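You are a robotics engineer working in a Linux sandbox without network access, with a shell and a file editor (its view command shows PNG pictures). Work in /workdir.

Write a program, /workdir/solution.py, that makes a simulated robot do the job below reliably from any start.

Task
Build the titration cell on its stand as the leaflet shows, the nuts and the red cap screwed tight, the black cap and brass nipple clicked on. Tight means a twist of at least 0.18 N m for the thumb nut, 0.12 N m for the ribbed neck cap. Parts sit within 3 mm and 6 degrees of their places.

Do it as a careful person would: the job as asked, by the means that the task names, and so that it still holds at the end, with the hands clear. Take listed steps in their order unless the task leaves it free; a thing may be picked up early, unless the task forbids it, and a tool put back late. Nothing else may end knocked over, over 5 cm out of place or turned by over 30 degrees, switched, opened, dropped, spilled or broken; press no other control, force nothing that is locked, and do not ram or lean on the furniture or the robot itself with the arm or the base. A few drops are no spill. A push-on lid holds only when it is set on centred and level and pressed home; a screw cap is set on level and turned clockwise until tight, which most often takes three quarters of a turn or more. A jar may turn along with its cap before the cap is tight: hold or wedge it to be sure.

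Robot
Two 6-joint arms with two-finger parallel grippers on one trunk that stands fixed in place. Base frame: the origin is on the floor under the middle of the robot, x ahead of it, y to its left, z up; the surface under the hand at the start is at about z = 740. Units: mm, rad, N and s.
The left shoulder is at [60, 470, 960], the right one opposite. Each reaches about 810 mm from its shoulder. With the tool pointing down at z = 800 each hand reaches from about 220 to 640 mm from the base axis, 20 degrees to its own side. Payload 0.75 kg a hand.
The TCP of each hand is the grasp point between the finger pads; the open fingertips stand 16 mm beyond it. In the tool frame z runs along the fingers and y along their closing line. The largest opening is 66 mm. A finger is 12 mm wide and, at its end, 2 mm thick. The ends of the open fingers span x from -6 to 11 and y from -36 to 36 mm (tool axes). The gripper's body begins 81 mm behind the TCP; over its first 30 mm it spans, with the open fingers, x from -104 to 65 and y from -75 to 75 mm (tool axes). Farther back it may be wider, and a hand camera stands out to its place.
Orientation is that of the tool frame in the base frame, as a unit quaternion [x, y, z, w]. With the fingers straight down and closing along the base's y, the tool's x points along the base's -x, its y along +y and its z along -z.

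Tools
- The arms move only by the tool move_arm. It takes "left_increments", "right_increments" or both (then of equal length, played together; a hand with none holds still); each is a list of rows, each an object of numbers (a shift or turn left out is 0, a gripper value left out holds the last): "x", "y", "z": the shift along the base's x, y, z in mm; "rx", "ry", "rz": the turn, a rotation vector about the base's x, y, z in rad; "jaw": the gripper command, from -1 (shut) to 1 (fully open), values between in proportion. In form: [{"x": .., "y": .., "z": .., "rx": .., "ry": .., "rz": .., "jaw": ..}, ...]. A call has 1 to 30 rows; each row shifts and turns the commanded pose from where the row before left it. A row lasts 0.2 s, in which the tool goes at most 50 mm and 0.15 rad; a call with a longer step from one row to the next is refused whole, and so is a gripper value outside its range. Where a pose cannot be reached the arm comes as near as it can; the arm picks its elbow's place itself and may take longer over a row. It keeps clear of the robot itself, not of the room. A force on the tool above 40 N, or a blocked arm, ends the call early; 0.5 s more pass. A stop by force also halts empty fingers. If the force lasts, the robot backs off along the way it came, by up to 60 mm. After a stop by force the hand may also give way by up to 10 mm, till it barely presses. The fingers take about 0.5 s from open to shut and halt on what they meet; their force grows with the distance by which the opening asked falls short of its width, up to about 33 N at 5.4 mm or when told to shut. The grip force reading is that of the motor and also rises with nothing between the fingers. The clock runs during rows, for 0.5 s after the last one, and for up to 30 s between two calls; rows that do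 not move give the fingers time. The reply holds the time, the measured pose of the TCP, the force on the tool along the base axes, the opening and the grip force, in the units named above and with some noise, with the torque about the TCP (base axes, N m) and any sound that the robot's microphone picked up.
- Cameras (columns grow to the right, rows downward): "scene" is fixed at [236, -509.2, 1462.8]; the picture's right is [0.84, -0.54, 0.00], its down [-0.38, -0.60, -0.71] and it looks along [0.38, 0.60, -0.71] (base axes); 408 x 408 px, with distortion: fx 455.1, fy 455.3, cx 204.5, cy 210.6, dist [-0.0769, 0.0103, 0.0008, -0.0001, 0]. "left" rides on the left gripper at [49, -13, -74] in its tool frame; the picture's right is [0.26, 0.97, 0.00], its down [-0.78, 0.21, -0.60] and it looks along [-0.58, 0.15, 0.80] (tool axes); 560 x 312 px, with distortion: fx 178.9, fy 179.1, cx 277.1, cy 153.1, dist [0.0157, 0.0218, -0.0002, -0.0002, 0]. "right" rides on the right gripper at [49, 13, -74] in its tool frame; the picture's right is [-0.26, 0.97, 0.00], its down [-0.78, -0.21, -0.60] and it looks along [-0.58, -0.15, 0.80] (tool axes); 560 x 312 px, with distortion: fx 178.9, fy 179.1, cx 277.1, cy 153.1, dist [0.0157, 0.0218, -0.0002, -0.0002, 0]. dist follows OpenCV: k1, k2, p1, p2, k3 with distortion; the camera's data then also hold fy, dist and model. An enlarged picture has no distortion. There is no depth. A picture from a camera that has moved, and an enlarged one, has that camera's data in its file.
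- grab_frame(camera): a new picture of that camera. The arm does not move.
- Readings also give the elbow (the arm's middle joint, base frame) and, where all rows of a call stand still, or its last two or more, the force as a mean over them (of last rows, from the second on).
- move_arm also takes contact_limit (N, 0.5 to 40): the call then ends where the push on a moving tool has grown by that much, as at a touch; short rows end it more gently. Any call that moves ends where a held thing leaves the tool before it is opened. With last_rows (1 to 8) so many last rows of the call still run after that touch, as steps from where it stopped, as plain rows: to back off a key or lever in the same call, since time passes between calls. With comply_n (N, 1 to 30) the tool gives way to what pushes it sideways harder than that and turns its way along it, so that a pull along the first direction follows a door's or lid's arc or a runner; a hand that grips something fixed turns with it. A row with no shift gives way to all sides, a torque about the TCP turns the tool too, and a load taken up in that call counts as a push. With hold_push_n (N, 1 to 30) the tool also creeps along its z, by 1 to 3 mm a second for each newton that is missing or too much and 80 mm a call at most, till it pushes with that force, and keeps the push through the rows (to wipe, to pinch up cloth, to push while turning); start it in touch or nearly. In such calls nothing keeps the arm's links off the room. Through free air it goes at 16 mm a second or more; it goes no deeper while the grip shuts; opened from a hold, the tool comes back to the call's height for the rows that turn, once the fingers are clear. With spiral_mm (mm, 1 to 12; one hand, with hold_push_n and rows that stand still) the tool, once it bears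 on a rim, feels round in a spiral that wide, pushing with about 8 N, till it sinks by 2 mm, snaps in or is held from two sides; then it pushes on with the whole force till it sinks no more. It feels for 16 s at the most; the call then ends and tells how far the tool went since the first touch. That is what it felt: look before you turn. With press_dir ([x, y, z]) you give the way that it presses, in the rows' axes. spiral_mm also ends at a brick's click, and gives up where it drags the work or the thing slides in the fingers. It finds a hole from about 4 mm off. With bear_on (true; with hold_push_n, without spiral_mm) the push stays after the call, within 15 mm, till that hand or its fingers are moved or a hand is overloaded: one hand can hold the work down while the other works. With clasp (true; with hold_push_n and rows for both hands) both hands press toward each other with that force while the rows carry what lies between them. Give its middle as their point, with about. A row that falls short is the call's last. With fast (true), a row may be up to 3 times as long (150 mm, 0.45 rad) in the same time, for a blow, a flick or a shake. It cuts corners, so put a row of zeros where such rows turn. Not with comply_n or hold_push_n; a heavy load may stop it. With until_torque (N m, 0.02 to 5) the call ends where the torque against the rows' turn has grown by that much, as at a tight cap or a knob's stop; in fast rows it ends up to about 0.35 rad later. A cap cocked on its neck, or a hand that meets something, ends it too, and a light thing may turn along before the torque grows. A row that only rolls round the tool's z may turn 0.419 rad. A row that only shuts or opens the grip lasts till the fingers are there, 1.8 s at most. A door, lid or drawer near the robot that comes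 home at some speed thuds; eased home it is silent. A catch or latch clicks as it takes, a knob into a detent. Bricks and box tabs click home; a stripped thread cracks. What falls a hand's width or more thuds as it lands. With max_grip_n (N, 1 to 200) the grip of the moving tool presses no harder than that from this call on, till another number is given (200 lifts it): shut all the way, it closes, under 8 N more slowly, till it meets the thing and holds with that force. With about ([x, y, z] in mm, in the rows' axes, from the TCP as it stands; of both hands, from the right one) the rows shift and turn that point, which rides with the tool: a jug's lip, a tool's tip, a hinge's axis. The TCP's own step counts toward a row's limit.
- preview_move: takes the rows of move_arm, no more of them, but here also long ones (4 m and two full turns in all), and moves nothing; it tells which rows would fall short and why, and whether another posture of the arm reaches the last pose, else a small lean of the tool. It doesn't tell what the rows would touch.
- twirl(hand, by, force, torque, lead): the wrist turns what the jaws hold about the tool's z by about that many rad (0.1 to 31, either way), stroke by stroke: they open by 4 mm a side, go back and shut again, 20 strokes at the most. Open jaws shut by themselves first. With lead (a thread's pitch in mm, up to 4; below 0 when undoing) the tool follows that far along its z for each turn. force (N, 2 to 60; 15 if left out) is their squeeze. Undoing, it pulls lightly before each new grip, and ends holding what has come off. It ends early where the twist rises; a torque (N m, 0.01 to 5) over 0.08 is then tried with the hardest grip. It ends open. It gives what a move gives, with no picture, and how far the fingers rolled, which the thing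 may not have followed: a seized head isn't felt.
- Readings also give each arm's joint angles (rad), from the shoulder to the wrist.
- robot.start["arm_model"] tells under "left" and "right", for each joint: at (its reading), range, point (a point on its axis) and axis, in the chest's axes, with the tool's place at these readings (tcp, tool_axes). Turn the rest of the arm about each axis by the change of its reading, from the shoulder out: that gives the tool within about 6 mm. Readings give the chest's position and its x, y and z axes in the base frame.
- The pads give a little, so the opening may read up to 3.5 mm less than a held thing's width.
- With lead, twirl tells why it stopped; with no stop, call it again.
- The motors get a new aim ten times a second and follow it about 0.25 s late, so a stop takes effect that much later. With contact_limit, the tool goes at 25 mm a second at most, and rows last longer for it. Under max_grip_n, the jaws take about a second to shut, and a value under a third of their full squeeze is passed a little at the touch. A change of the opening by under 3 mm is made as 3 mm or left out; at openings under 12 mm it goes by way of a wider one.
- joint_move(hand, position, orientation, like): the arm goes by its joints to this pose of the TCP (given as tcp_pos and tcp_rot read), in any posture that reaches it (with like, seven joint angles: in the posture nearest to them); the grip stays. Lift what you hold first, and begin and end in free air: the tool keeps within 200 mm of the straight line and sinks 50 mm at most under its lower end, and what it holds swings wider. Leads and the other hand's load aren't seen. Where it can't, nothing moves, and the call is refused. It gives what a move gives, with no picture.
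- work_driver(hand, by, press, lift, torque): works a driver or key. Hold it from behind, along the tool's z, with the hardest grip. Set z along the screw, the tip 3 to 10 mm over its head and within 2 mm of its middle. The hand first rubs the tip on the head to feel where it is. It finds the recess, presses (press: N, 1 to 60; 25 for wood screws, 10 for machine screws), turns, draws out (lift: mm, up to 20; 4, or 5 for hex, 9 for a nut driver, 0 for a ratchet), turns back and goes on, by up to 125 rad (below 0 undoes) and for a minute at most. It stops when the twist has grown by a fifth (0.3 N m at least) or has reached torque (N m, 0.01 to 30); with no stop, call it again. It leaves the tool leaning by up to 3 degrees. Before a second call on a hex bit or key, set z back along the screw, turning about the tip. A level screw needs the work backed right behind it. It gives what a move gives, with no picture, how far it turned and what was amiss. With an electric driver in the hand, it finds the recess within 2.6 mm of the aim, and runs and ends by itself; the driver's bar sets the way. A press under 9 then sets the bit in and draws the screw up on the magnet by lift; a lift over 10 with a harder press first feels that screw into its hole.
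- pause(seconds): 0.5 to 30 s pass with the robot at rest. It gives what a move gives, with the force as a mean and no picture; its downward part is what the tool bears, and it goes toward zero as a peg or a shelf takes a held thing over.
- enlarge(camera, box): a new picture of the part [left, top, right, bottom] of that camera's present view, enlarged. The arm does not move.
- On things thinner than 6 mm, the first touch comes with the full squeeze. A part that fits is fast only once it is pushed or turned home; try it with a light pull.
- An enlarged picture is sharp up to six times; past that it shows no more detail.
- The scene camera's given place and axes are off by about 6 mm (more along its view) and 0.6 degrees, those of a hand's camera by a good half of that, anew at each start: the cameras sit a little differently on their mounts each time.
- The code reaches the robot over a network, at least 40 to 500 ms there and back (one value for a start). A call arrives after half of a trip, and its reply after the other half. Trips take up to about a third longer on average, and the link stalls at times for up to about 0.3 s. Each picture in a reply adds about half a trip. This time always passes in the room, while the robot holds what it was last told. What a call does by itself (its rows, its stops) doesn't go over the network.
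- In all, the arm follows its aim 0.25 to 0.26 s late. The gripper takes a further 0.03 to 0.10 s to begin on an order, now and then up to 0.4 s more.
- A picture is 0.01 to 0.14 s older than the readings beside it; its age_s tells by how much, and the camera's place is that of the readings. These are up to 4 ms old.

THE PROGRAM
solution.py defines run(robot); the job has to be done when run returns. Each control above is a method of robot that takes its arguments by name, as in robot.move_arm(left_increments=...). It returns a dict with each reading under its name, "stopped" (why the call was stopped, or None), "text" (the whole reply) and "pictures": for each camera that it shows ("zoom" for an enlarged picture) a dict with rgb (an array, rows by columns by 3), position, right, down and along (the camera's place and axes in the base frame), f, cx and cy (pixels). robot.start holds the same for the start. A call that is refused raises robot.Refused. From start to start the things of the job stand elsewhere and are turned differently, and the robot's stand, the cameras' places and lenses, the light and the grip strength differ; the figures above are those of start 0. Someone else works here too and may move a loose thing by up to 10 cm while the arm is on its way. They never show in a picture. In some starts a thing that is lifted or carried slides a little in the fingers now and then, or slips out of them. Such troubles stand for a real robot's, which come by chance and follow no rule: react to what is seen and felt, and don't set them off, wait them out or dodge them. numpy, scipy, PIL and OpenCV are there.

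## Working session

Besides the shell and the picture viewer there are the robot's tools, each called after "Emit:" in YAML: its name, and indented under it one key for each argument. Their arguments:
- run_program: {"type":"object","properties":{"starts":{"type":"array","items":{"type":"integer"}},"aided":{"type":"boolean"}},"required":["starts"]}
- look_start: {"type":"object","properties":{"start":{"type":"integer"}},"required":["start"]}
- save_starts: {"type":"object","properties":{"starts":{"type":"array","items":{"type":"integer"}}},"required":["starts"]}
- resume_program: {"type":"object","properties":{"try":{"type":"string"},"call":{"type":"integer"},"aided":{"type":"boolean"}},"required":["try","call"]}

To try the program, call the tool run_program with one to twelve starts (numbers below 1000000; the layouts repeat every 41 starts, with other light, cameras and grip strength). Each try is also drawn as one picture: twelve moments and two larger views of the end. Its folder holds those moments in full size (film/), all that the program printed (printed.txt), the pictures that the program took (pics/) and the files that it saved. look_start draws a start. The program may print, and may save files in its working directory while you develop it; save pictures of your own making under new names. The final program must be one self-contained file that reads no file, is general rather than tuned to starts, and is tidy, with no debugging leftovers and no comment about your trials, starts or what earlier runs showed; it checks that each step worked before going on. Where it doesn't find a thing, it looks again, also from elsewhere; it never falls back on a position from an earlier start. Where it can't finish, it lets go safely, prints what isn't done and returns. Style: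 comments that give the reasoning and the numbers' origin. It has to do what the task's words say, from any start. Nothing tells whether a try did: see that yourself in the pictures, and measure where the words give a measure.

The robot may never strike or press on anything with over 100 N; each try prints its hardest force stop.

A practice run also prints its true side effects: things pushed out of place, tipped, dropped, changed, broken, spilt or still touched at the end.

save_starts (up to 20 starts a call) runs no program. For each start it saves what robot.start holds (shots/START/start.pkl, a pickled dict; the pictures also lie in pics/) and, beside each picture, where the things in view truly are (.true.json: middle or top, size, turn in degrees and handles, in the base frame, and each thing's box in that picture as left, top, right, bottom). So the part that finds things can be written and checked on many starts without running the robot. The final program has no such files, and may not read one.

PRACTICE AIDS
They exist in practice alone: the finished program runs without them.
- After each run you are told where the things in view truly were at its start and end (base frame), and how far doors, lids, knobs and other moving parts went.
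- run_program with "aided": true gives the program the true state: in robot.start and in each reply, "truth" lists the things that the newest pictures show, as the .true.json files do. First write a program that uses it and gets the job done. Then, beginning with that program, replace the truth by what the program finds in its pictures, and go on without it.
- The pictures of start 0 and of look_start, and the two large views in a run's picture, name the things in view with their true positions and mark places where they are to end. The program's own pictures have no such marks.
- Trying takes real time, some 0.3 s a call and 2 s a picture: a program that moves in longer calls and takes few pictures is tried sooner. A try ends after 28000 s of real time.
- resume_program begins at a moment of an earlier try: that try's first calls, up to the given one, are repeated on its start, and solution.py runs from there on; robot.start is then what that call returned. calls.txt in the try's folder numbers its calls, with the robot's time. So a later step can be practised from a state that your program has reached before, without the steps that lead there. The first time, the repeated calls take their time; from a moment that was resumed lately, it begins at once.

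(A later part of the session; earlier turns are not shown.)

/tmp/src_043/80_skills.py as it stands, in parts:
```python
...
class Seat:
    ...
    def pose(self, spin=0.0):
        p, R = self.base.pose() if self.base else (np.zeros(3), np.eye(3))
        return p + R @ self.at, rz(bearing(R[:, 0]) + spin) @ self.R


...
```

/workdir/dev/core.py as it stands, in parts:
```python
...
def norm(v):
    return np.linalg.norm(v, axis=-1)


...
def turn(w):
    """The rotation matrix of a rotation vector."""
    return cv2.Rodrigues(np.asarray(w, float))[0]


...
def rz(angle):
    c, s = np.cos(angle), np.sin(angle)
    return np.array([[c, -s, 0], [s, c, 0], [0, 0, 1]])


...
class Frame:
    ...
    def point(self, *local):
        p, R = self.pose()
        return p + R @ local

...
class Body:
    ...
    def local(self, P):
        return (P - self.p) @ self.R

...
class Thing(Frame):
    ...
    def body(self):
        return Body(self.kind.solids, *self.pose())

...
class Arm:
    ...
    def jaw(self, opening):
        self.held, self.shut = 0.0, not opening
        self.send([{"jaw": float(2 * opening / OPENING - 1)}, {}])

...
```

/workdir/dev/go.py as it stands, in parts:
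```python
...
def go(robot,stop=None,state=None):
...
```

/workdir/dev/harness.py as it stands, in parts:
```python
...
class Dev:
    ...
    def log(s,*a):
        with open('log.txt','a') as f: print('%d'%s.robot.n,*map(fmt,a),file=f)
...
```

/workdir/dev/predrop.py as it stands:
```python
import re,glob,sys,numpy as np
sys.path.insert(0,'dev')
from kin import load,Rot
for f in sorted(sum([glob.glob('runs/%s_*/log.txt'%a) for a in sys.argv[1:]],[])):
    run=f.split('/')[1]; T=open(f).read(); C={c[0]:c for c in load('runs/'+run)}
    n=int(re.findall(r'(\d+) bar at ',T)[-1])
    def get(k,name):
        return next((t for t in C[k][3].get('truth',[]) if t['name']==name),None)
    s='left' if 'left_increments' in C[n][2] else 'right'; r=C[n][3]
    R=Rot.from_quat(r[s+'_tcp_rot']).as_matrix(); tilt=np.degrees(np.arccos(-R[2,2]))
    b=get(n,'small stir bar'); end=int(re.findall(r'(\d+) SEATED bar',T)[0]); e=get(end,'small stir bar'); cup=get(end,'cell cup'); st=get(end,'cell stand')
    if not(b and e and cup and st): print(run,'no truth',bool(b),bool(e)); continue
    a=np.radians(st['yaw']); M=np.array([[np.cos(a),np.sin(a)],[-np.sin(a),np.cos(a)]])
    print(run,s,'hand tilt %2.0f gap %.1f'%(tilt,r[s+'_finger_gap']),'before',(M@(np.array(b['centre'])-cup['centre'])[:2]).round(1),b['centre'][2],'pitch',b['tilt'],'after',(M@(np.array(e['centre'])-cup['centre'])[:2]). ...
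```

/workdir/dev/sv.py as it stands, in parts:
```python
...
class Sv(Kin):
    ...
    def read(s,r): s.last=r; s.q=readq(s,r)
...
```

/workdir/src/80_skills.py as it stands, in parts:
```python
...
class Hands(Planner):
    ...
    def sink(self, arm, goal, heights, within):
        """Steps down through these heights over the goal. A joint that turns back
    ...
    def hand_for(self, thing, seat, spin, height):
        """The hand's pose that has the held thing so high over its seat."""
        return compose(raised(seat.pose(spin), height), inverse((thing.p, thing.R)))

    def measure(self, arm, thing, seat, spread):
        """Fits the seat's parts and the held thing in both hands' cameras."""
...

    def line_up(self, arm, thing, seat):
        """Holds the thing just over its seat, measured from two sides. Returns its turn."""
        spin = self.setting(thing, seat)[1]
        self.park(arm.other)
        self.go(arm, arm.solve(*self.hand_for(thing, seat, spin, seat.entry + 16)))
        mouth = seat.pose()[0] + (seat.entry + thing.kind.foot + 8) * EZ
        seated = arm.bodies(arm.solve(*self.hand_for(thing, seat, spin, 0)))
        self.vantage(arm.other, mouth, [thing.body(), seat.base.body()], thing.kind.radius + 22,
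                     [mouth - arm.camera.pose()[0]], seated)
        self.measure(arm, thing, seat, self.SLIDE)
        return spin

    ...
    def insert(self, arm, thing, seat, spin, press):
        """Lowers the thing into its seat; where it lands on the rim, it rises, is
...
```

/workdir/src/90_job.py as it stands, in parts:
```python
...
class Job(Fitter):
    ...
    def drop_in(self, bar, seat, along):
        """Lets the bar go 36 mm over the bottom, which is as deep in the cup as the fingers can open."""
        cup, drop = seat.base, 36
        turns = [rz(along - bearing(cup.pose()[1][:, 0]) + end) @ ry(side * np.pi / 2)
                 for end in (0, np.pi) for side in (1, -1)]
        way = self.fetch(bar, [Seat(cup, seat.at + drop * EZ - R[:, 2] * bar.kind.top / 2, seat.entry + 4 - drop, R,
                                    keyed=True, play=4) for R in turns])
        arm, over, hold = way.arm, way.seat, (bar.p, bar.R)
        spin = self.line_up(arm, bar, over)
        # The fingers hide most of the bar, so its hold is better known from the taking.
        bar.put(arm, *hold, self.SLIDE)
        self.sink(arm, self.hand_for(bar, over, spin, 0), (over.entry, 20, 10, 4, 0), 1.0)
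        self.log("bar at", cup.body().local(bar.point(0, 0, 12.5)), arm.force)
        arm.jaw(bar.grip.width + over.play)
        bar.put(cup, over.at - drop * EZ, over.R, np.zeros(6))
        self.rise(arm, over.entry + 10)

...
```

```bash
cd /workdir; python3 dev/predrop.py 118 119 120; for d in runs/118_start2024 runs/118_start98 runs/118_start227 runs/120_start1004 runs/119_start227; do echo == $d; n=$(grep -n "bar at" $d/log.txt | tail -1 | cut -d: -f1); sed -n "$((n-34)),$((n+6))p" $d/log.txt | grep -v TEXT | cut -c1-170; done
```

```text
118_start1004 right hand tilt  3 gap 7.1 before [-1.4 -0.3] 822.0 pitch 90 after [-0.5 -0.8] yaw 1.0 True [-0.9 -0.8  0. ] -0.27
118_start135 left hand tilt  3 gap 7.1 before [-0.6 -1.3] 823.0 pitch 90 after [-0.6 -1.3] yaw 0.0 True [-1.2 -0.5  0. ] -0.08
118_start178 left hand tilt  3 gap 7.0 before [-0.1  2.2] 824.0 pitch 90 after [-0.5  0.9] yaw 0.0 True [-0.5  0.5  0. ] 0.08
118_start2024 left hand tilt  1 gap 7.0 before [ 2.  -0.9] 821.0 pitch 90 after [ 2.  -0.9] yaw 0.0 True [ 2.9 -0.3  0. ] 0.47
118_start227 left hand tilt  2 gap 7.0 before [1.  0.3] 823.0 pitch 90 after [4.1 0.2] yaw 0.0 True [3.8 0.2 0. ] -0.51
118_start248 left hand tilt  2 gap 7.3 before [-0.8  1.2] 823.0 pitch 90 after [0.2 1. ] yaw 0.0 True [-0.8  0.   0. ] 1.49
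118_start93 left hand tilt  1 gap 7.1 before [-0.2  1. ] 824.0 pitch 90 after [0. 0.] yaw 1.0 True [-0.6  0.1 -0. ] -0.46
118_start98 left hand tilt  3 gap 7.0 before [-2.5  1.3] 821.0 pitch 90 after [-3.2  0. ] yaw 0.0 True [-2.9  0.1  0. ] -0.15
119_start1004 right hand tilt  3 gap 7.1 before [ 1.7 -1.1] 822.0 pitch 90 after [ 1.2 -1.9] yaw -2.0 True [ 0.8 -1.9  0. ] 2.80
119_start2024 left hand tilt  0 gap 7.0 before [0. 0.] 822.0 pitch 90 after [ 0.1 -1. ] yaw -1.0 True [0.1 0.1 0. ] -0.40
119_start227 left hand tilt  2 gap 7.0 before [1.  0.3] 824.0 pitch 90 after [1.9 0.6] yaw 0.0 True [1.8 0.5 0. ] 0.13
119_start248 left hand tilt  2 gap 7.3 before [-1.   0.2] 823.0 pitch 91 after [-2.   0.3] yaw 0.0 True [-1.2 -0.2 -0. ] -1.64
119_start93 left hand tilt  1 gap 7.1 before [-2.1  0.6] 823.0 pitch 90 after [-1.2  0.8] yaw 0.0 True [-0.4  0.3  0. ] -0.90
119_start94 left hand tilt  4 gap 7.0 before [-0.9 -0.4] 825.0 pitch 90 after [-0.9 -0.4] yaw 0.0 True [-1.4  0.1  0. ] 0.00
120_start1004 right hand tilt  3 gap 7.1 before [ 2.7 -1.4] 823.0 pitch 90 after [ 3.6 -1.8] yaw -1.0 True [ 2.7 -1.4  0. ] 1.36
120_start2024 left hand tilt  0 gap 7.0 before [1.  0.1] 823.0 pitch 90 after [ 1.1 -0.9] yaw 1.0 True [ 1.2 -0.3  0. ] 0.81
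120_start227 left hand tilt  2 gap 7.0 before [ 0.3 -0.9] 823.0 pitch 90 after [-10.1   1.8] yaw 4.0 True [-10.2   1.9   0. ] 4.29
120_start248 left hand tilt  2 gap 7.3 before [0. 0.] 823.0 pitch 90 after [0. 0.] yaw 0.0 True [-0.4 -0.4 -0. ] 1.56
120_start93 left hand tilt  1 gap 7.1 before [-1.3  1.8] 823.0 pitch 90 after [-0.3  2. ] yaw 0.0 True [-0.5  1.4 -0. ] 0.56
120_start94 left hand tilt  4 gap 7.0 before [-1.2  0.7] 823.0 pitch 90 after [-0.2  1. ] yaw -2.0 True [-0.7  1.4  0. ] -2.84
== runs/118_start2024
214 grasped stir bar 7.50 8.90 [ 0.  -0.  -0.3] [-5.3 -1.4  2.6]
215 lifted 7.50 [ 4.1  1.8 -3.6]
219.176 right stir bar 0.61 [40] d [ 0.5 -1.2 -1.9] [ 0.  -0.1 -0.1] 0.13s
220    sink 10.0 [2.  1.7 2.5] [-0.8 -2.3  1.5]
221    sink 6.5 [1.  1.3 1. ] [-0.1 -0.4  1.2]
222    sink 3.5 [-2.2 -0.9 -4.3] [-0.5  0.   0.9]
223    sink 17.5 [-2.  -1.7 -2.6] [ 1.6  2.4 -2.5]
224    sink 10.5 [ 2.4 -0.7 -0.6] [-3.5 -3.8  2.4]
225    sink 6.5 [2.9 0.4 0.4] [1.3 1.3 1.6]
226    sink 3.5 [0.8 0.4 0.5] [1.5 1.1 0.8]
227    lower 5.5 5.5 [-0.6 -0.  -0.1] [1.1 1.7 1.5]
228    lower 3.5 4.7 [-0.7  0.4  1.2] [-2.5 -4.3  2.5]
229    lower 1.5 2.6 [-1.2  0.1  1.1] [-3.9 -4.6  1.2]
230    lower -0.5 1.9 [-1.   0.   2.4] [-4.2 -4.9  3.6]
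231    lower -2.5 1.9 [-0.7  0.5  4.4] [-5.6 -6.8  7.3]
235.177 right stir bar 0.58 [87] d [0.8 2.9 0.7] [ 0.   0.1 -0.3] 0.13s
235 plan stir bar (2, 'left', 90)
238.178 left stir bar 0.64 [97] d [ 0.8  0.1 -0.1] [-0.  -0.1  0.3] 0.23s
240.179 left stir bar 0.63 [101] d [ 0.2  0.2 -0.2] [-0.  -0.   0.1] 0.29s
241    sink 12.0 [ 0.3 -0.1  0.8] [ 1.4 -1.6  1.5]
242    sink 7.0 [ 0.5  0.6 -0.6] [-1.7  4.4  1.4]
243    sink 3.0 [ 0.8 -0.5  0.2] [ 0.3 -1.7  1. ]
245 grasped stir bar 7.00 8.90 [-0.6  1.1 -0.3] [-1.   3.2  3.9]
246 lifted 7.30 [-0.6  1.3 -2.9]
246 plan stir bar (9, 'left', 90)
251.180 right cup 0.54 0.72 [157  55] d [-0.5 -0.3 -0.6] [-0.1 -0.1 -0. ] 0.53s
251.181 right stir bar 0.52 [37] d [-0.3 -1.1 -0.7] [ 0.1 -0.  -0.1] 0.08s
252.182 left cup 0.50 0.58 [375 331] d [0.1 0.  0.3] [ 0.  -0.   0.1] 0.32s
252.183 left stir bar 0.59 [29] d [-0.2  0.9 -0.3] [-0.3  0.   0.3] 0.09s
253    sink 36.0 [ 0.7  0.3 -0.1] [ 1.1 -0.6  2.4]
254    sink 20.0 [-0.4 -0.2 -1.5] [ 0.9 -1.   2.2]
255    sink 10.0 [-0.3 -0.2 -0.2] [ 0.2 -0.2  1.1]
256    sink 4.0 [-1.1 -0.9  0.1] [ 0.2 -0.4  1.9]
257    sink 0.0 [-0.6  0.3 -1.4] [-1.1  1.3  0.5]
257 bar at [-0.7 -0.4 42.1] [-1.1  1.3  0.5]
263.184 left stir bar 0.70 0.58 [ 73 622] d [-0.6 -1.5 -0.2] [-0.   0.1  0.5] 0.74s
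263 SEATED bar True [ 2.9 -0.3  0. ] 0.47
263 SAVED stir_bar call 263
263 cpu 68.46
263 TRIAL 1.00
263 plan gasket (10, 'left', 0)
== runs/118_start98
221 lifted 7.30 [ 4.2  2.4 -3.1]
224.124 right stir bar 0.59 [37] d [-0.7  0.8 -1.2] [-0.3 -0.6  0.4] 0.18s
225    sink 10.0 [-0.5  0.2  0.6] [-3.3 -3.4  2. ]
226    sink 6.5 [-0.5 -0.3 -0. ] [-3.5 -3.3  1. ]
227    sink 3.5 [-0.3 -0.5  0.2] [-5.1 -3.8  2.6]
228    lower 5.5 6.3 [ 0.2 -0.   0.8] [-3.6 -2.5  3.1]
229    lower 3.5 3.8 [-0.7  0.1  0.3] [-3.5 -3.7  1.7]
230    lower 1.5 2.0 [-0.4 -0.4  0.5] [-4.  -4.4  2. ]
231    lower -0.5 1.3 [0.1 0.1 1.8] [-5.2 -4.8  5. ]
232    lower -2.5 1.5 [1.  1.2 4. ] [-2.8 -4.5  6.4]
233    lower -4.5 1.6 [1.3 1.4 6. ] [-4.3 -5.9 10.9]
237.125 right stir bar 0.64 [107] d [0.7 1.5 0.1] [ 0.   0.1 -1.5] 0.22s
237 plan stir bar (0, 'left', 90)
241.126 left stir bar 0.68 [98] d [ 1.2 -0.2  0.2] [-0.1 -0.1  0. ] 0.20s
243.127 left stir bar 0.69 [97] d [-0.2  0.1  0.1] [-0.1 -0.1  0. ] 0.07s
244    sink 12.0 [ 1.3 -0.7  1.2] [ 0.5 -1.1  1.4]
245    sink 7.0 [ 0.9 -0.  -1. ] [ 0.  -1.6  1.3]
246    sink 3.0 [ 0.2 -0.3  0.6] [-0.3 -0.4  1.9]
249 grasped stir bar 7.00 8.90 [-0.9  0.9 -0.4] [-3.7  9.   1.4]
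250 lifted 7.00 [-0.3  0.4 -2.8]
250 plan stir bar (9, 'left', 90)
255.128 right cup 0.73 0.69 [143  85] d [ 0.5 -0.6 -0.5] [ 0. -0. -0.] 0.43s
255.129 right stir bar 0.51 [36] d [1.  2.2 0.6] [ 0.2 -0.1  0.2] 0.13s
256.130 left cup 0.61 0.61 [334 317] d [ 0.3  0.1 -0.4] [ 0.2 -0.  -0. ] 0.59s
256.131 left stir bar 0.62 [30] d [-0.1 -2.9  0.6] [-0.2  0.1  1.6] 0.11s
257    sink 36.0 [-0.7 -0.3 -0.8] [ 0.3 -0.5  2.2]
258    sink 20.0 [-0.6 -0.4  0.5] [ 0.7 -1.8  0.8]
259    sink 10.0 [ 0.1 -0.1 -0.2] [ 0.7 -1.   2.1]
260    sink 4.0 [1.  0.3 1. ] [ 1.6 -1.9  2. ]
261    sink 0.0 [ 1.1  0.  -0.4] [ 0.7 -0.2  2.2]
262    sink 14.0 [-0.3 -0.4 -0.7] [ 0.8 -0.4 -2.6]
263    sink 7.0 [-0.  -0.2 -0.5] [ 0.7 -1.2  1.9]
264    sink 3.0 [ 1.  -0.3  0.1] [ 0.4 -1.1  2.2]
265    sink 0.0 [ 0.   1.  -2.1] [-1.   1.8  0.8]
265 bar at [-0.8  0.6 41.4] [-1.   1.8  0.8]
271.132 left stir bar 0.67 0.69 [ 74 625] d [-0.   3.   0.1] [-0.   0.1 -0.1] 0.44s
271 SEATED bar True [-2.9  0.1  0. ] -0.15
271 SAVED stir_bar call 271
271 cpu 54.99
271 TRIAL 1.00
271 plan gasket (10, 'left', 0)
== runs/118_start227
202 plan stir bar (0, 'right', 57) (2, 'left', 90)
206.100 right stir bar 0.73 [61] d [ 0.7 -0.7  0.4] [-0.3  0.   0.2] 0.24s
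208.101 right stir bar 0.74 [67] d [ 0.4  0.2 -0. ] [-0.2 -0.   0. ] 0.17s
209    sink 12.0 [ 2.  -0.5 -0.7] [-6.9 -1.9  2.6]
210    sink 7.0 [-0.2 -0.2 -0. ] [1.5 0.1 0.8]
211    sink 3.0 [0.3 0.5 1. ] [-6.  -1.7  2.9]
213 grasped stir bar 7.60 8.90 [ 0.8 -0.6 -0.8] [1.7 0.5 2.2]
214 lifted 7.60 [ 6.1  2.5 -3.2]
218.102 right stir bar 0.58 [41] d [ 0.2  0.2 -0.9] [0.2 0.2 0.3] 0.17s
219    sink 10.0 [0.  0.7 0.2] [-3.  -7.5  2.3]
220    sink 6.5 [-0.1 -0.5 -0.2] [-2.7 -6.8  1.6]
221    sink 3.5 [ 0.3 -1.3  0.3] [-2.5 -8.   1.4]
222    lower 5.5 4.7 [ 0.7  0.6 -0.8] [-1.6 -4.7  1.8]
223    lower 2.7 1.6 [-0.5 -1.4 -1.1] [1.  3.3 3.1]
224    lower -0.4 1.6 [0.7 0.7 2. ] [-3.7 -6.1  6. ]
228.103 right stir bar 0.66 [77] d [-1.5 -1.8  0.4] [ 0.  0. -1.] 0.24s
228 plan stir bar (2, 'left', 90)
232.104 left stir bar 0.67 [97] d [ 0.4  0.2 -0. ] [-0.  -0.   0.3] 0.31s
234.105 left stir bar 0.67 [97] d [ 0.1 -0.  -0.1] [0. 0. 0.] 0.35s
235    sink 12.0 [-1.   0.5  0.4] [-0.3 -2.3  1.9]
236    sink 7.0 [ 1.  -1.   2.3] [-0.4  0.9  1.3]
237    sink 3.0 [1.  0.1 0.4] [-2.3  5.4  1.5]
239 grasped stir bar 7.00 8.90 [ 0.5  1.3 -0.4] [-3.   6.5  1.3]
240 lifted 7.00 [ 5.  -7.8 -1.9]
240 plan stir bar (8, 'left', 90)
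245.106 right cup 0.73 0.67 [277 119] d [0.6 0.4 0.1] [ 0.1  0.  -0. ] 0.69s
245.107 right stir bar 0.47 [37] d [-0.3  0.1  0.2] [-0.9  0.3  0. ] 0.19s
246.108 left cup 0.62 0.62 [223 221] d [-0.4 -0.5 -0. ] [0.  0.1 0. ] 0.69s
246.109 left stir bar 0.38 [36] d [ 0.1 -0.3  0.1] [-0.4  0.1 -0.4] 0.18s
247    sink 36.0 [ 1.4  1.1 -0.7] [ 0.9 -0.7  1.7]
248    sink 20.0 [-1.8  0.6 -0.9] [ 1.5 -0.6  2.1]
249    sink 10.0 [ 0.1 -1.7  0.2] [-2.   2.5  0.5]
250    sink 4.0 [-1.1  1.  -0.9] [ 0.1 -0.1  1.8]
251    sink 0.0 [-0.3  0.4 -0.6] [-4.2  5.1  0.6]
251 bar at [-0.6  0.1 42.9] [-4.2  5.1  0.6]
257.110 left stir bar 0.67 0.70 [ 73 624] d [-1.3 -3.1  0.1] [-0.   0.1  0.5] 0.39s
257 SEATED bar True [3.8 0.2 0. ] -0.51
257 SAVED stir_bar call 257
257 cpu 52.79
257 TRIAL 1.00
257 plan gasket (10, 'left', 0)
== runs/120_start1004
206.134 right stir bar 0.70 [59] d [ 1.1 -0.1  0.1] [-0.   0.3  0.4] 0.09s
208.135 right stir bar 0.71 [64] d [ 0.3 -0.  -0.3] [0.1 0.1 0.2] 0.16s
209    sink 12.0 [-0.4  0.1  0. ] [-3.6 -2.8  2. ]
210    sink 7.0 [ 0.2 -0.3  0.1] [-3.1 -3.3  2.7]
211    sink 3.0 [ 0.2 -0.7  0.3] [-3.3 -1.9  2.1]
213 grasped stir bar 7.40 8.90 [ 0.2  1.1 -0.1] [-0.9 -0.8  1.4]
214 lifted 7.40 [ 2.6  3.6 -3. ]
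218.136 right stir bar 0.63 [51] d [ 0.8 -0.9  0.6] [ 0.1 -0.  -0.2] 0.19s
219    sink 10.0 [-0.1  0.7  0.7] [-2.6 -2.4  2.2]
220    sink 6.5 [-0.3  0.4 -0.8] [-0.1  0.   1.4]
221    sink 3.5 [-0.2 -0.3  0.4] [0.6 0.6 2. ]
222    lower 5.5 6.3 [0.2 0.  0.9] [-2.4 -2.4  1.2]
223    lower 3.5 4.2 [0.2 0.3 0.7] [-3.9 -2.8  1.6]
224    lower 1.5 3.8 [0.6 0.2 2.3] [-6.5 -3.4  5.4]
225    lower -0.5 3.8 [0.6 0.3 4.4] [-4.9 -2.2  7.5]
229.137 right stir bar 0.69 [103] d [1.3 1.8 0.3] [ 0.  -0.   0.3] 0.13s
229 plan stir bar (2, 'right', 90)
231.138 right stir bar 0.66 [98] d [-0.   0.1  0. ] [-0.  -0.  -0.1] 0.18s
233.139 right stir bar 0.68 [97] d [-0.1 -0.   0.1] [ 0.  -0.1  0. ] 0.07s
234    sink 12.0 [-0.5 -0.1  0.3] [1.4 0.8 1.5]
235    sink 7.0 [-0.4 -0.5 -0.7] [-2.4 -3.   2. ]
236    sink 3.0 [0.7 1.5 0.3] [-1.  -0.6  1.5]
238 grasped stir bar 7.10 8.90 [-0.2 -1.3 -0.2] [0.9 0.8 1.8]
239 lifted 7.10 [-1.  -0.2 -3.1]
239 plan stir bar (9, 'right', 90)
244.140 left cup 0.71 0.74 [148  64] d [ 0.8  0.6 -0.4] [0.  0.  0.2] 0.24s
244.141 left stir bar 0.61 [41] d [ 0.3 -0.2  0.3] [ 0.1  0.  -0. ] 0.06s
245.142 right cup 0.56 0.55 [342 325] d [-0.4 -1.2 -0.3] [0. 0. 0.] 0.24s
245.143 right stir bar 0.51 [35] d [ 0.8 -0.9 -0. ] [-0.7 -0.3  1.4] 0.06s
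246    sink 36.0 [-0.6 -0.4  0.2] [-0.6 -0.4  2.2]
247    sink 20.0 [-0.2  1.8 -0.4] [0.6 0.6 1.7]
248    sink 10.0 [ 0.3 -0.2  0.5] [0.9 2.3 1.7]
249    sink 4.0 [-1.  -0.1 -0.5] [1.  1.4 2.3]
250    sink 0.0 [-0.4 -0.7 -0.8] [-0.1  1.9  1.6]
250 bar at [ 0.4 -0.7 42.7] [-0.1  1.9  1.6]
256.144 right stir bar 0.60 0.67 [ 73 618] d [-0.4 -2.1  0.1] [ 0.1 -0.  -1.4] 0.26s
256 SEATED bar True [ 2.7 -1.4  0. ] 1.36
256 SAVED stir_bar call 256
256 cpu 58.32
256 TRIAL -1.80
256 plan gasket (10, 'left', 0)
== runs/119_start227
205    sink 3.0 [-1.4 -0.8 -1. ] [-6.8 -1.3  3.1]
207 grasped stir bar 7.60 8.90 [ 0.6  0.  -0.4] [-1.8 -0.7  1.6]
208 lifted 7.60 [ 5.4  0.5 -3.1]
212.105 right stir bar 0.66 [45] d [ 0.5 -0.1 -0.4] [0.2 0.2 0.1] 0.07s
213    sink 10.0 [-0.1 -0.2  0.8] [-2.6 -6.4  2.1]
214    sink 6.5 [ 0.6  0.2 -0.5] [-3.1 -9.9  2. ]
215    sink 3.5 [-1.1 -2.7 -2.5] [-1.9 -5.3  1.3]
216    sink 17.5 [-1.1  0.8  2.2] [ 0.1  1.6 -3.2]
217    sink 10.5 [2.2 0.3 3.1] [-2.1 -4.2  1.8]
218    sink 6.5 [ 0.2 -2.2 -1.6] [-2.7 -8.4  2. ]
219    sink 3.5 [ 0.3  0.2 -1.2] [-2.8 -9.2  2.2]
220    lower 4.4 4.7 [-0.4  0.2  0.3] [ 4.6  9.2 -3.7]
221    lower 2.4 3.7 [-0.7  0.2  1.3] [-2.1 -8.8  3.1]
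222    lower 0.4 2.8 [-0.7  0.4  2.4] [-2.4 -7.   4.7]
223    lower -1.6 2.8 [-0.5  0.9  4.4] [-4.8 -9.9  7.1]
227.106 right stir bar 0.65 [67] d [-5.7 -0.3  0.3] [ 0.   0.  -1.4] 0.07s
227 plan stir bar (2, 'left', 90)
231.107 left stir bar 0.66 [97] d [0.7 0.3 0.2] [-0.1 -0.   0.1] 0.06s
233.108 left stir bar 0.66 [98] d [ 0.1  0.2 -0.1] [-0. -0.  0.] 0.06s
234    sink 12.0 [ 1.6 -0.4  2.3] [ 0.7 -1.1  1.5]
235    sink 7.0 [ 0.1 -0.1  0.1] [ 0.3 -1.9  1.5]
236    sink 3.0 [-0.7  1.1  0. ] [ 1.  -2.3  1.4]
240 grasped stir bar 7.00 8.90 [-0.8 -3.7 -1. ] [-3.6  7.8  1.5]
241 lifted 7.00 [ 0.  -0.8 -2.7]
241 plan stir bar (7, 'left', 90)
246.109 right cup 0.73 0.68 [277 123] d [ 0.1 -0.1  0.1] [ 0.1  0.  -0.1] 0.55s
246.110 right stir bar 0.55 [34] d [-0.3  0.1  0.1] [-0.7  0.2  0. ] 0.18s
247.111 left cup 0.60 0.62 [196 233] d [-0.1 -0.2 -0.4] [ 0.1 -0.   0. ] 0.47s
247.112 left stir bar 0.49 [38] d [ 0.3 -0.8  0.4] [-0.2  0.  -1.3] 0.14s
248    sink 36.0 [-1.   0.3 -1.6] [ 1.3 -1.3  2. ]
249    sink 20.0 [-0.6 -0.3 -1.7] [-1.4  1.9  1.1]
250    sink 10.0 [ 0.6 -0.3  1. ] [ 0.5 -0.6  2. ]
251    sink 4.0 [ 0.7 -0.3  0.7] [ 0.8 -0.7  2.5]
252    sink 0.0 [ 0.5 -0.3  0.2] [ 1.3 -2.1  1. ]
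252 bar at [ 0.6  0.2 43.7] [ 1.3 -2.1  1. ]
258.113 left stir bar 0.67 0.70 [ 73 623] d [-0.3 -1.5  0.3] [-0.   0.  -0.1] 0.21s
258 SEATED bar True [1.8 0.5 0. ] 0.13
258 SAVED stir_bar call 258
258 cpu 46.79
258 TRIAL 1.00
258 plan gasket (10, 'left', 0)
```

```bash
cd /workdir; cat dev/mont.py | head -20; python3 - <<'E'
import cv2,glob,numpy as np
fs=[]
for r,ns in (('118_start98',(128,129,130,131,132)),('118_start2024',(180,181,182,183,184))):
    for n in ns: fs+=glob.glob('runs/%s/fits/*_%03d.jpg'%(r,n))
ims=[cv2.imread(f) for f in fs if not f.endswith(('128.jpg','180.jpg'))]
ims=[cv2.resize(i,(700,390)) for i in ims]
cv2.imwrite('/tmp/a.png',np.vstack([np.hstack(ims[i:i+2]) for i in range(0,8,2)]))
E
```

```text
import sys,glob
from PIL import Image, ImageDraw
def mont(fs,cols=3,scale=1.0,out='/tmp/m.png'):
    ims=[Image.open(f).convert('RGB') if isinstance(f,str) else Image.fromarray(f) for f in fs]
    w=int(max(i.width for i in ims)*scale); h=int(max(i.height for i in ims)*scale)
    W=Image.new('RGB',(w*cols,h*((len(ims)+cols-1)//cols)))
    for k,(i,f) in enumerate(zip(ims,fs)):
        i=i.resize((int(i.width*scale),int(i.height*scale)),Image.LANCZOS)
        if isinstance(f,str): ImageDraw.Draw(i).text((2,2),f.split('/')[-1][:-4],fill=(255,255,0))
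        W.paste(i,((k%cols)*w,(k//cols)*h))
    W.save(out)
if __name__=='__main__':
    d=sys.argv[1]
    if d=='last': d=sorted(glob.glob('/workdir/runs/*'))[-1]
    fs=sorted(glob.glob(d+'/pics/*.png'),key=lambda f:int(f.split('/')[-1].split('_')[0]))
    sel=sys.argv[2]
    if ':' in sel: a,b=map(int,sel.split(':')); fs=[f for f in fs if a<=int(f.split('/')[-1].split('_')[0])<=b]
    else: n=list(map(int,sel.split(','))); fs=[f for f in fs if int(f.split('/')[-1].split('_')[0]) in n]
    mont(fs,int(sys.argv[3]) if len(sys.argv)>3 else 3,float(sys.argv[4]) if len(sys.argv)>4 else 1)
```

View /tmp/a.png

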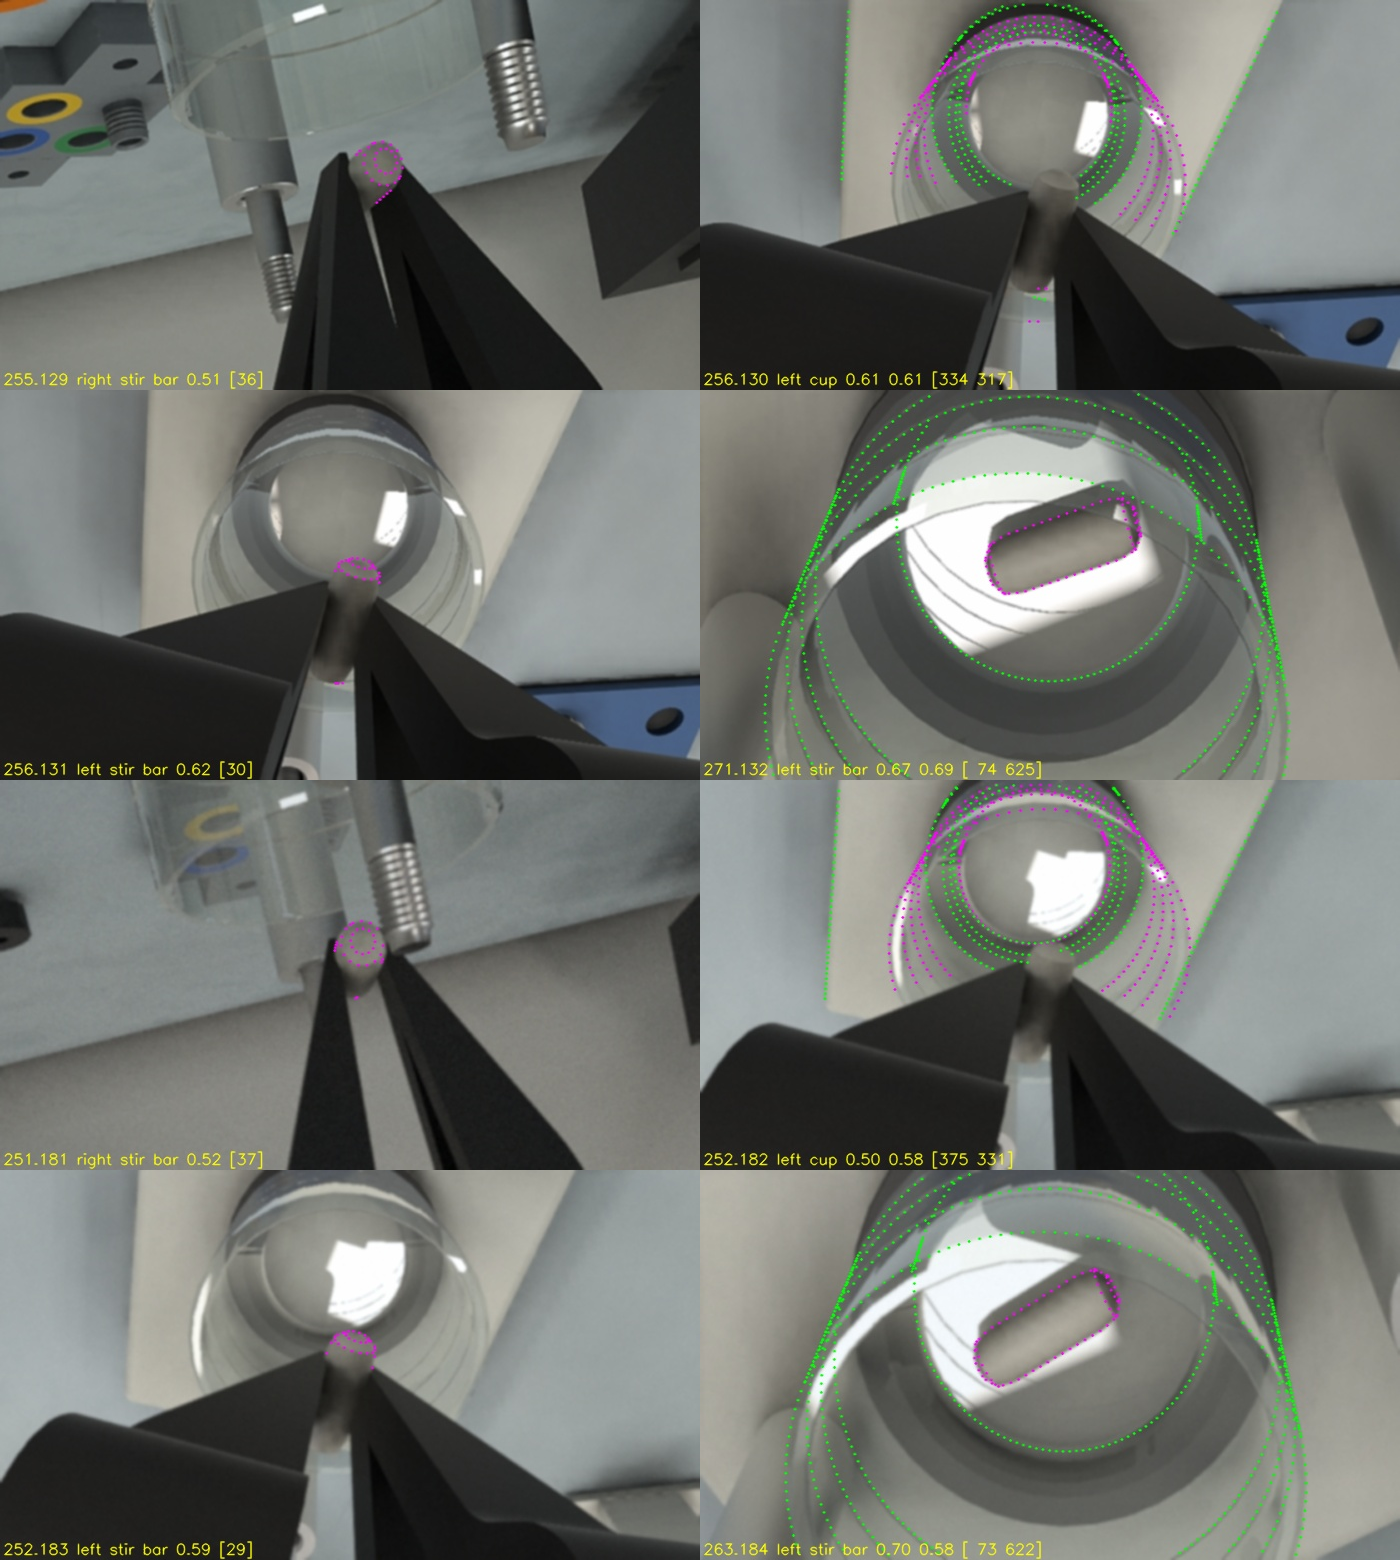

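```bash
cd /workdir; cp -r src /tmp/src_121; python3 - <<'E'
import re
p='src/80_skills.py'; s=open(p).read()
s=s.replace('''    def line_up(self, arm, thing, seat):
        """Holds the thing just over its seat, measured from two sides. Returns its turn."""''','''    def line_up(self, arm, thing, seat, unlike=()):
        """Holds the thing just over its seat, measured from two sides. Returns its turn.
        unlike: more sight lines, besides the hand's own, that the other hand should shun."""''')
s=s.replace("[mouth - arm.camera.pose()[0]], seated)","[mouth - arm.camera.pose()[0], *unlike], seated)")
open(p,'w').write(s)
p='src/90_job.py'; s=open(p).read()
a=s.index("        arm, over, hold = way.arm, way.seat, (bar.p, bar.R)"); b=s.index("        arm.jaw(bar.grip.width + over.play)")
s=s[:a]+'''        arm, over = way.arm, way.seat
        self.hold0 = bar.p, bar.R
        # Only a view from its side tells how the bar lies lengthwise in the fingers.
        spin = self.line_up(arm, bar, over, [rz(along) @ (1, 0, rise) for rise in (-1, -0.4, 0.4, 1)])
        self.log("HOLD0", (bar.p + bar.R[:, 2] * 12.5 - self.hold0[0] - self.hold0[1][:, 2] * 12.5))
        # Nothing guides it as it falls, so the aim is measured again where it is let go.
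        heights = over.entry, 20, 10, 4, 0
        for _ in range(4):
            self.sink(arm, self.hand_for(bar, over, spin, 0), heights, 0.8)
            self.log("AIM", (bar.point(0, 0, 12.5) - cup.pose()[0]) @ rz(along))
            with contextlib.suppress(Hitch):
                self.measure(arm, bar, over, self.SLIDE / 8)
            self.log("AIM2", (bar.point(0, 0, 12.5) - cup.pose()[0]) @ rz(along), "hold", (bar.p + bar.R[:, 2] * 12.5 - self.hold0[0] - self.hold0[1][:, 2] * 12.5))
            if norm((self.hand_for(bar, over, spin, 0)[0] - arm.pose()[0])[:2]) < 0.9:
                break
            heights = 14, 7, 3, 0
        self.log("bar at", cup.body().local(bar.point(0, 0, 12.5)), arm.force)
'''+s[b:]
open(p,'w').write(s)
E
python3 dev/build.py; cat > solution.py <<'E'
import sys; sys.path.insert(0,'/workdir/dev')
from go import *
def run(robot): go(robot,'stir bar')
E
```

```text
(no output)
```

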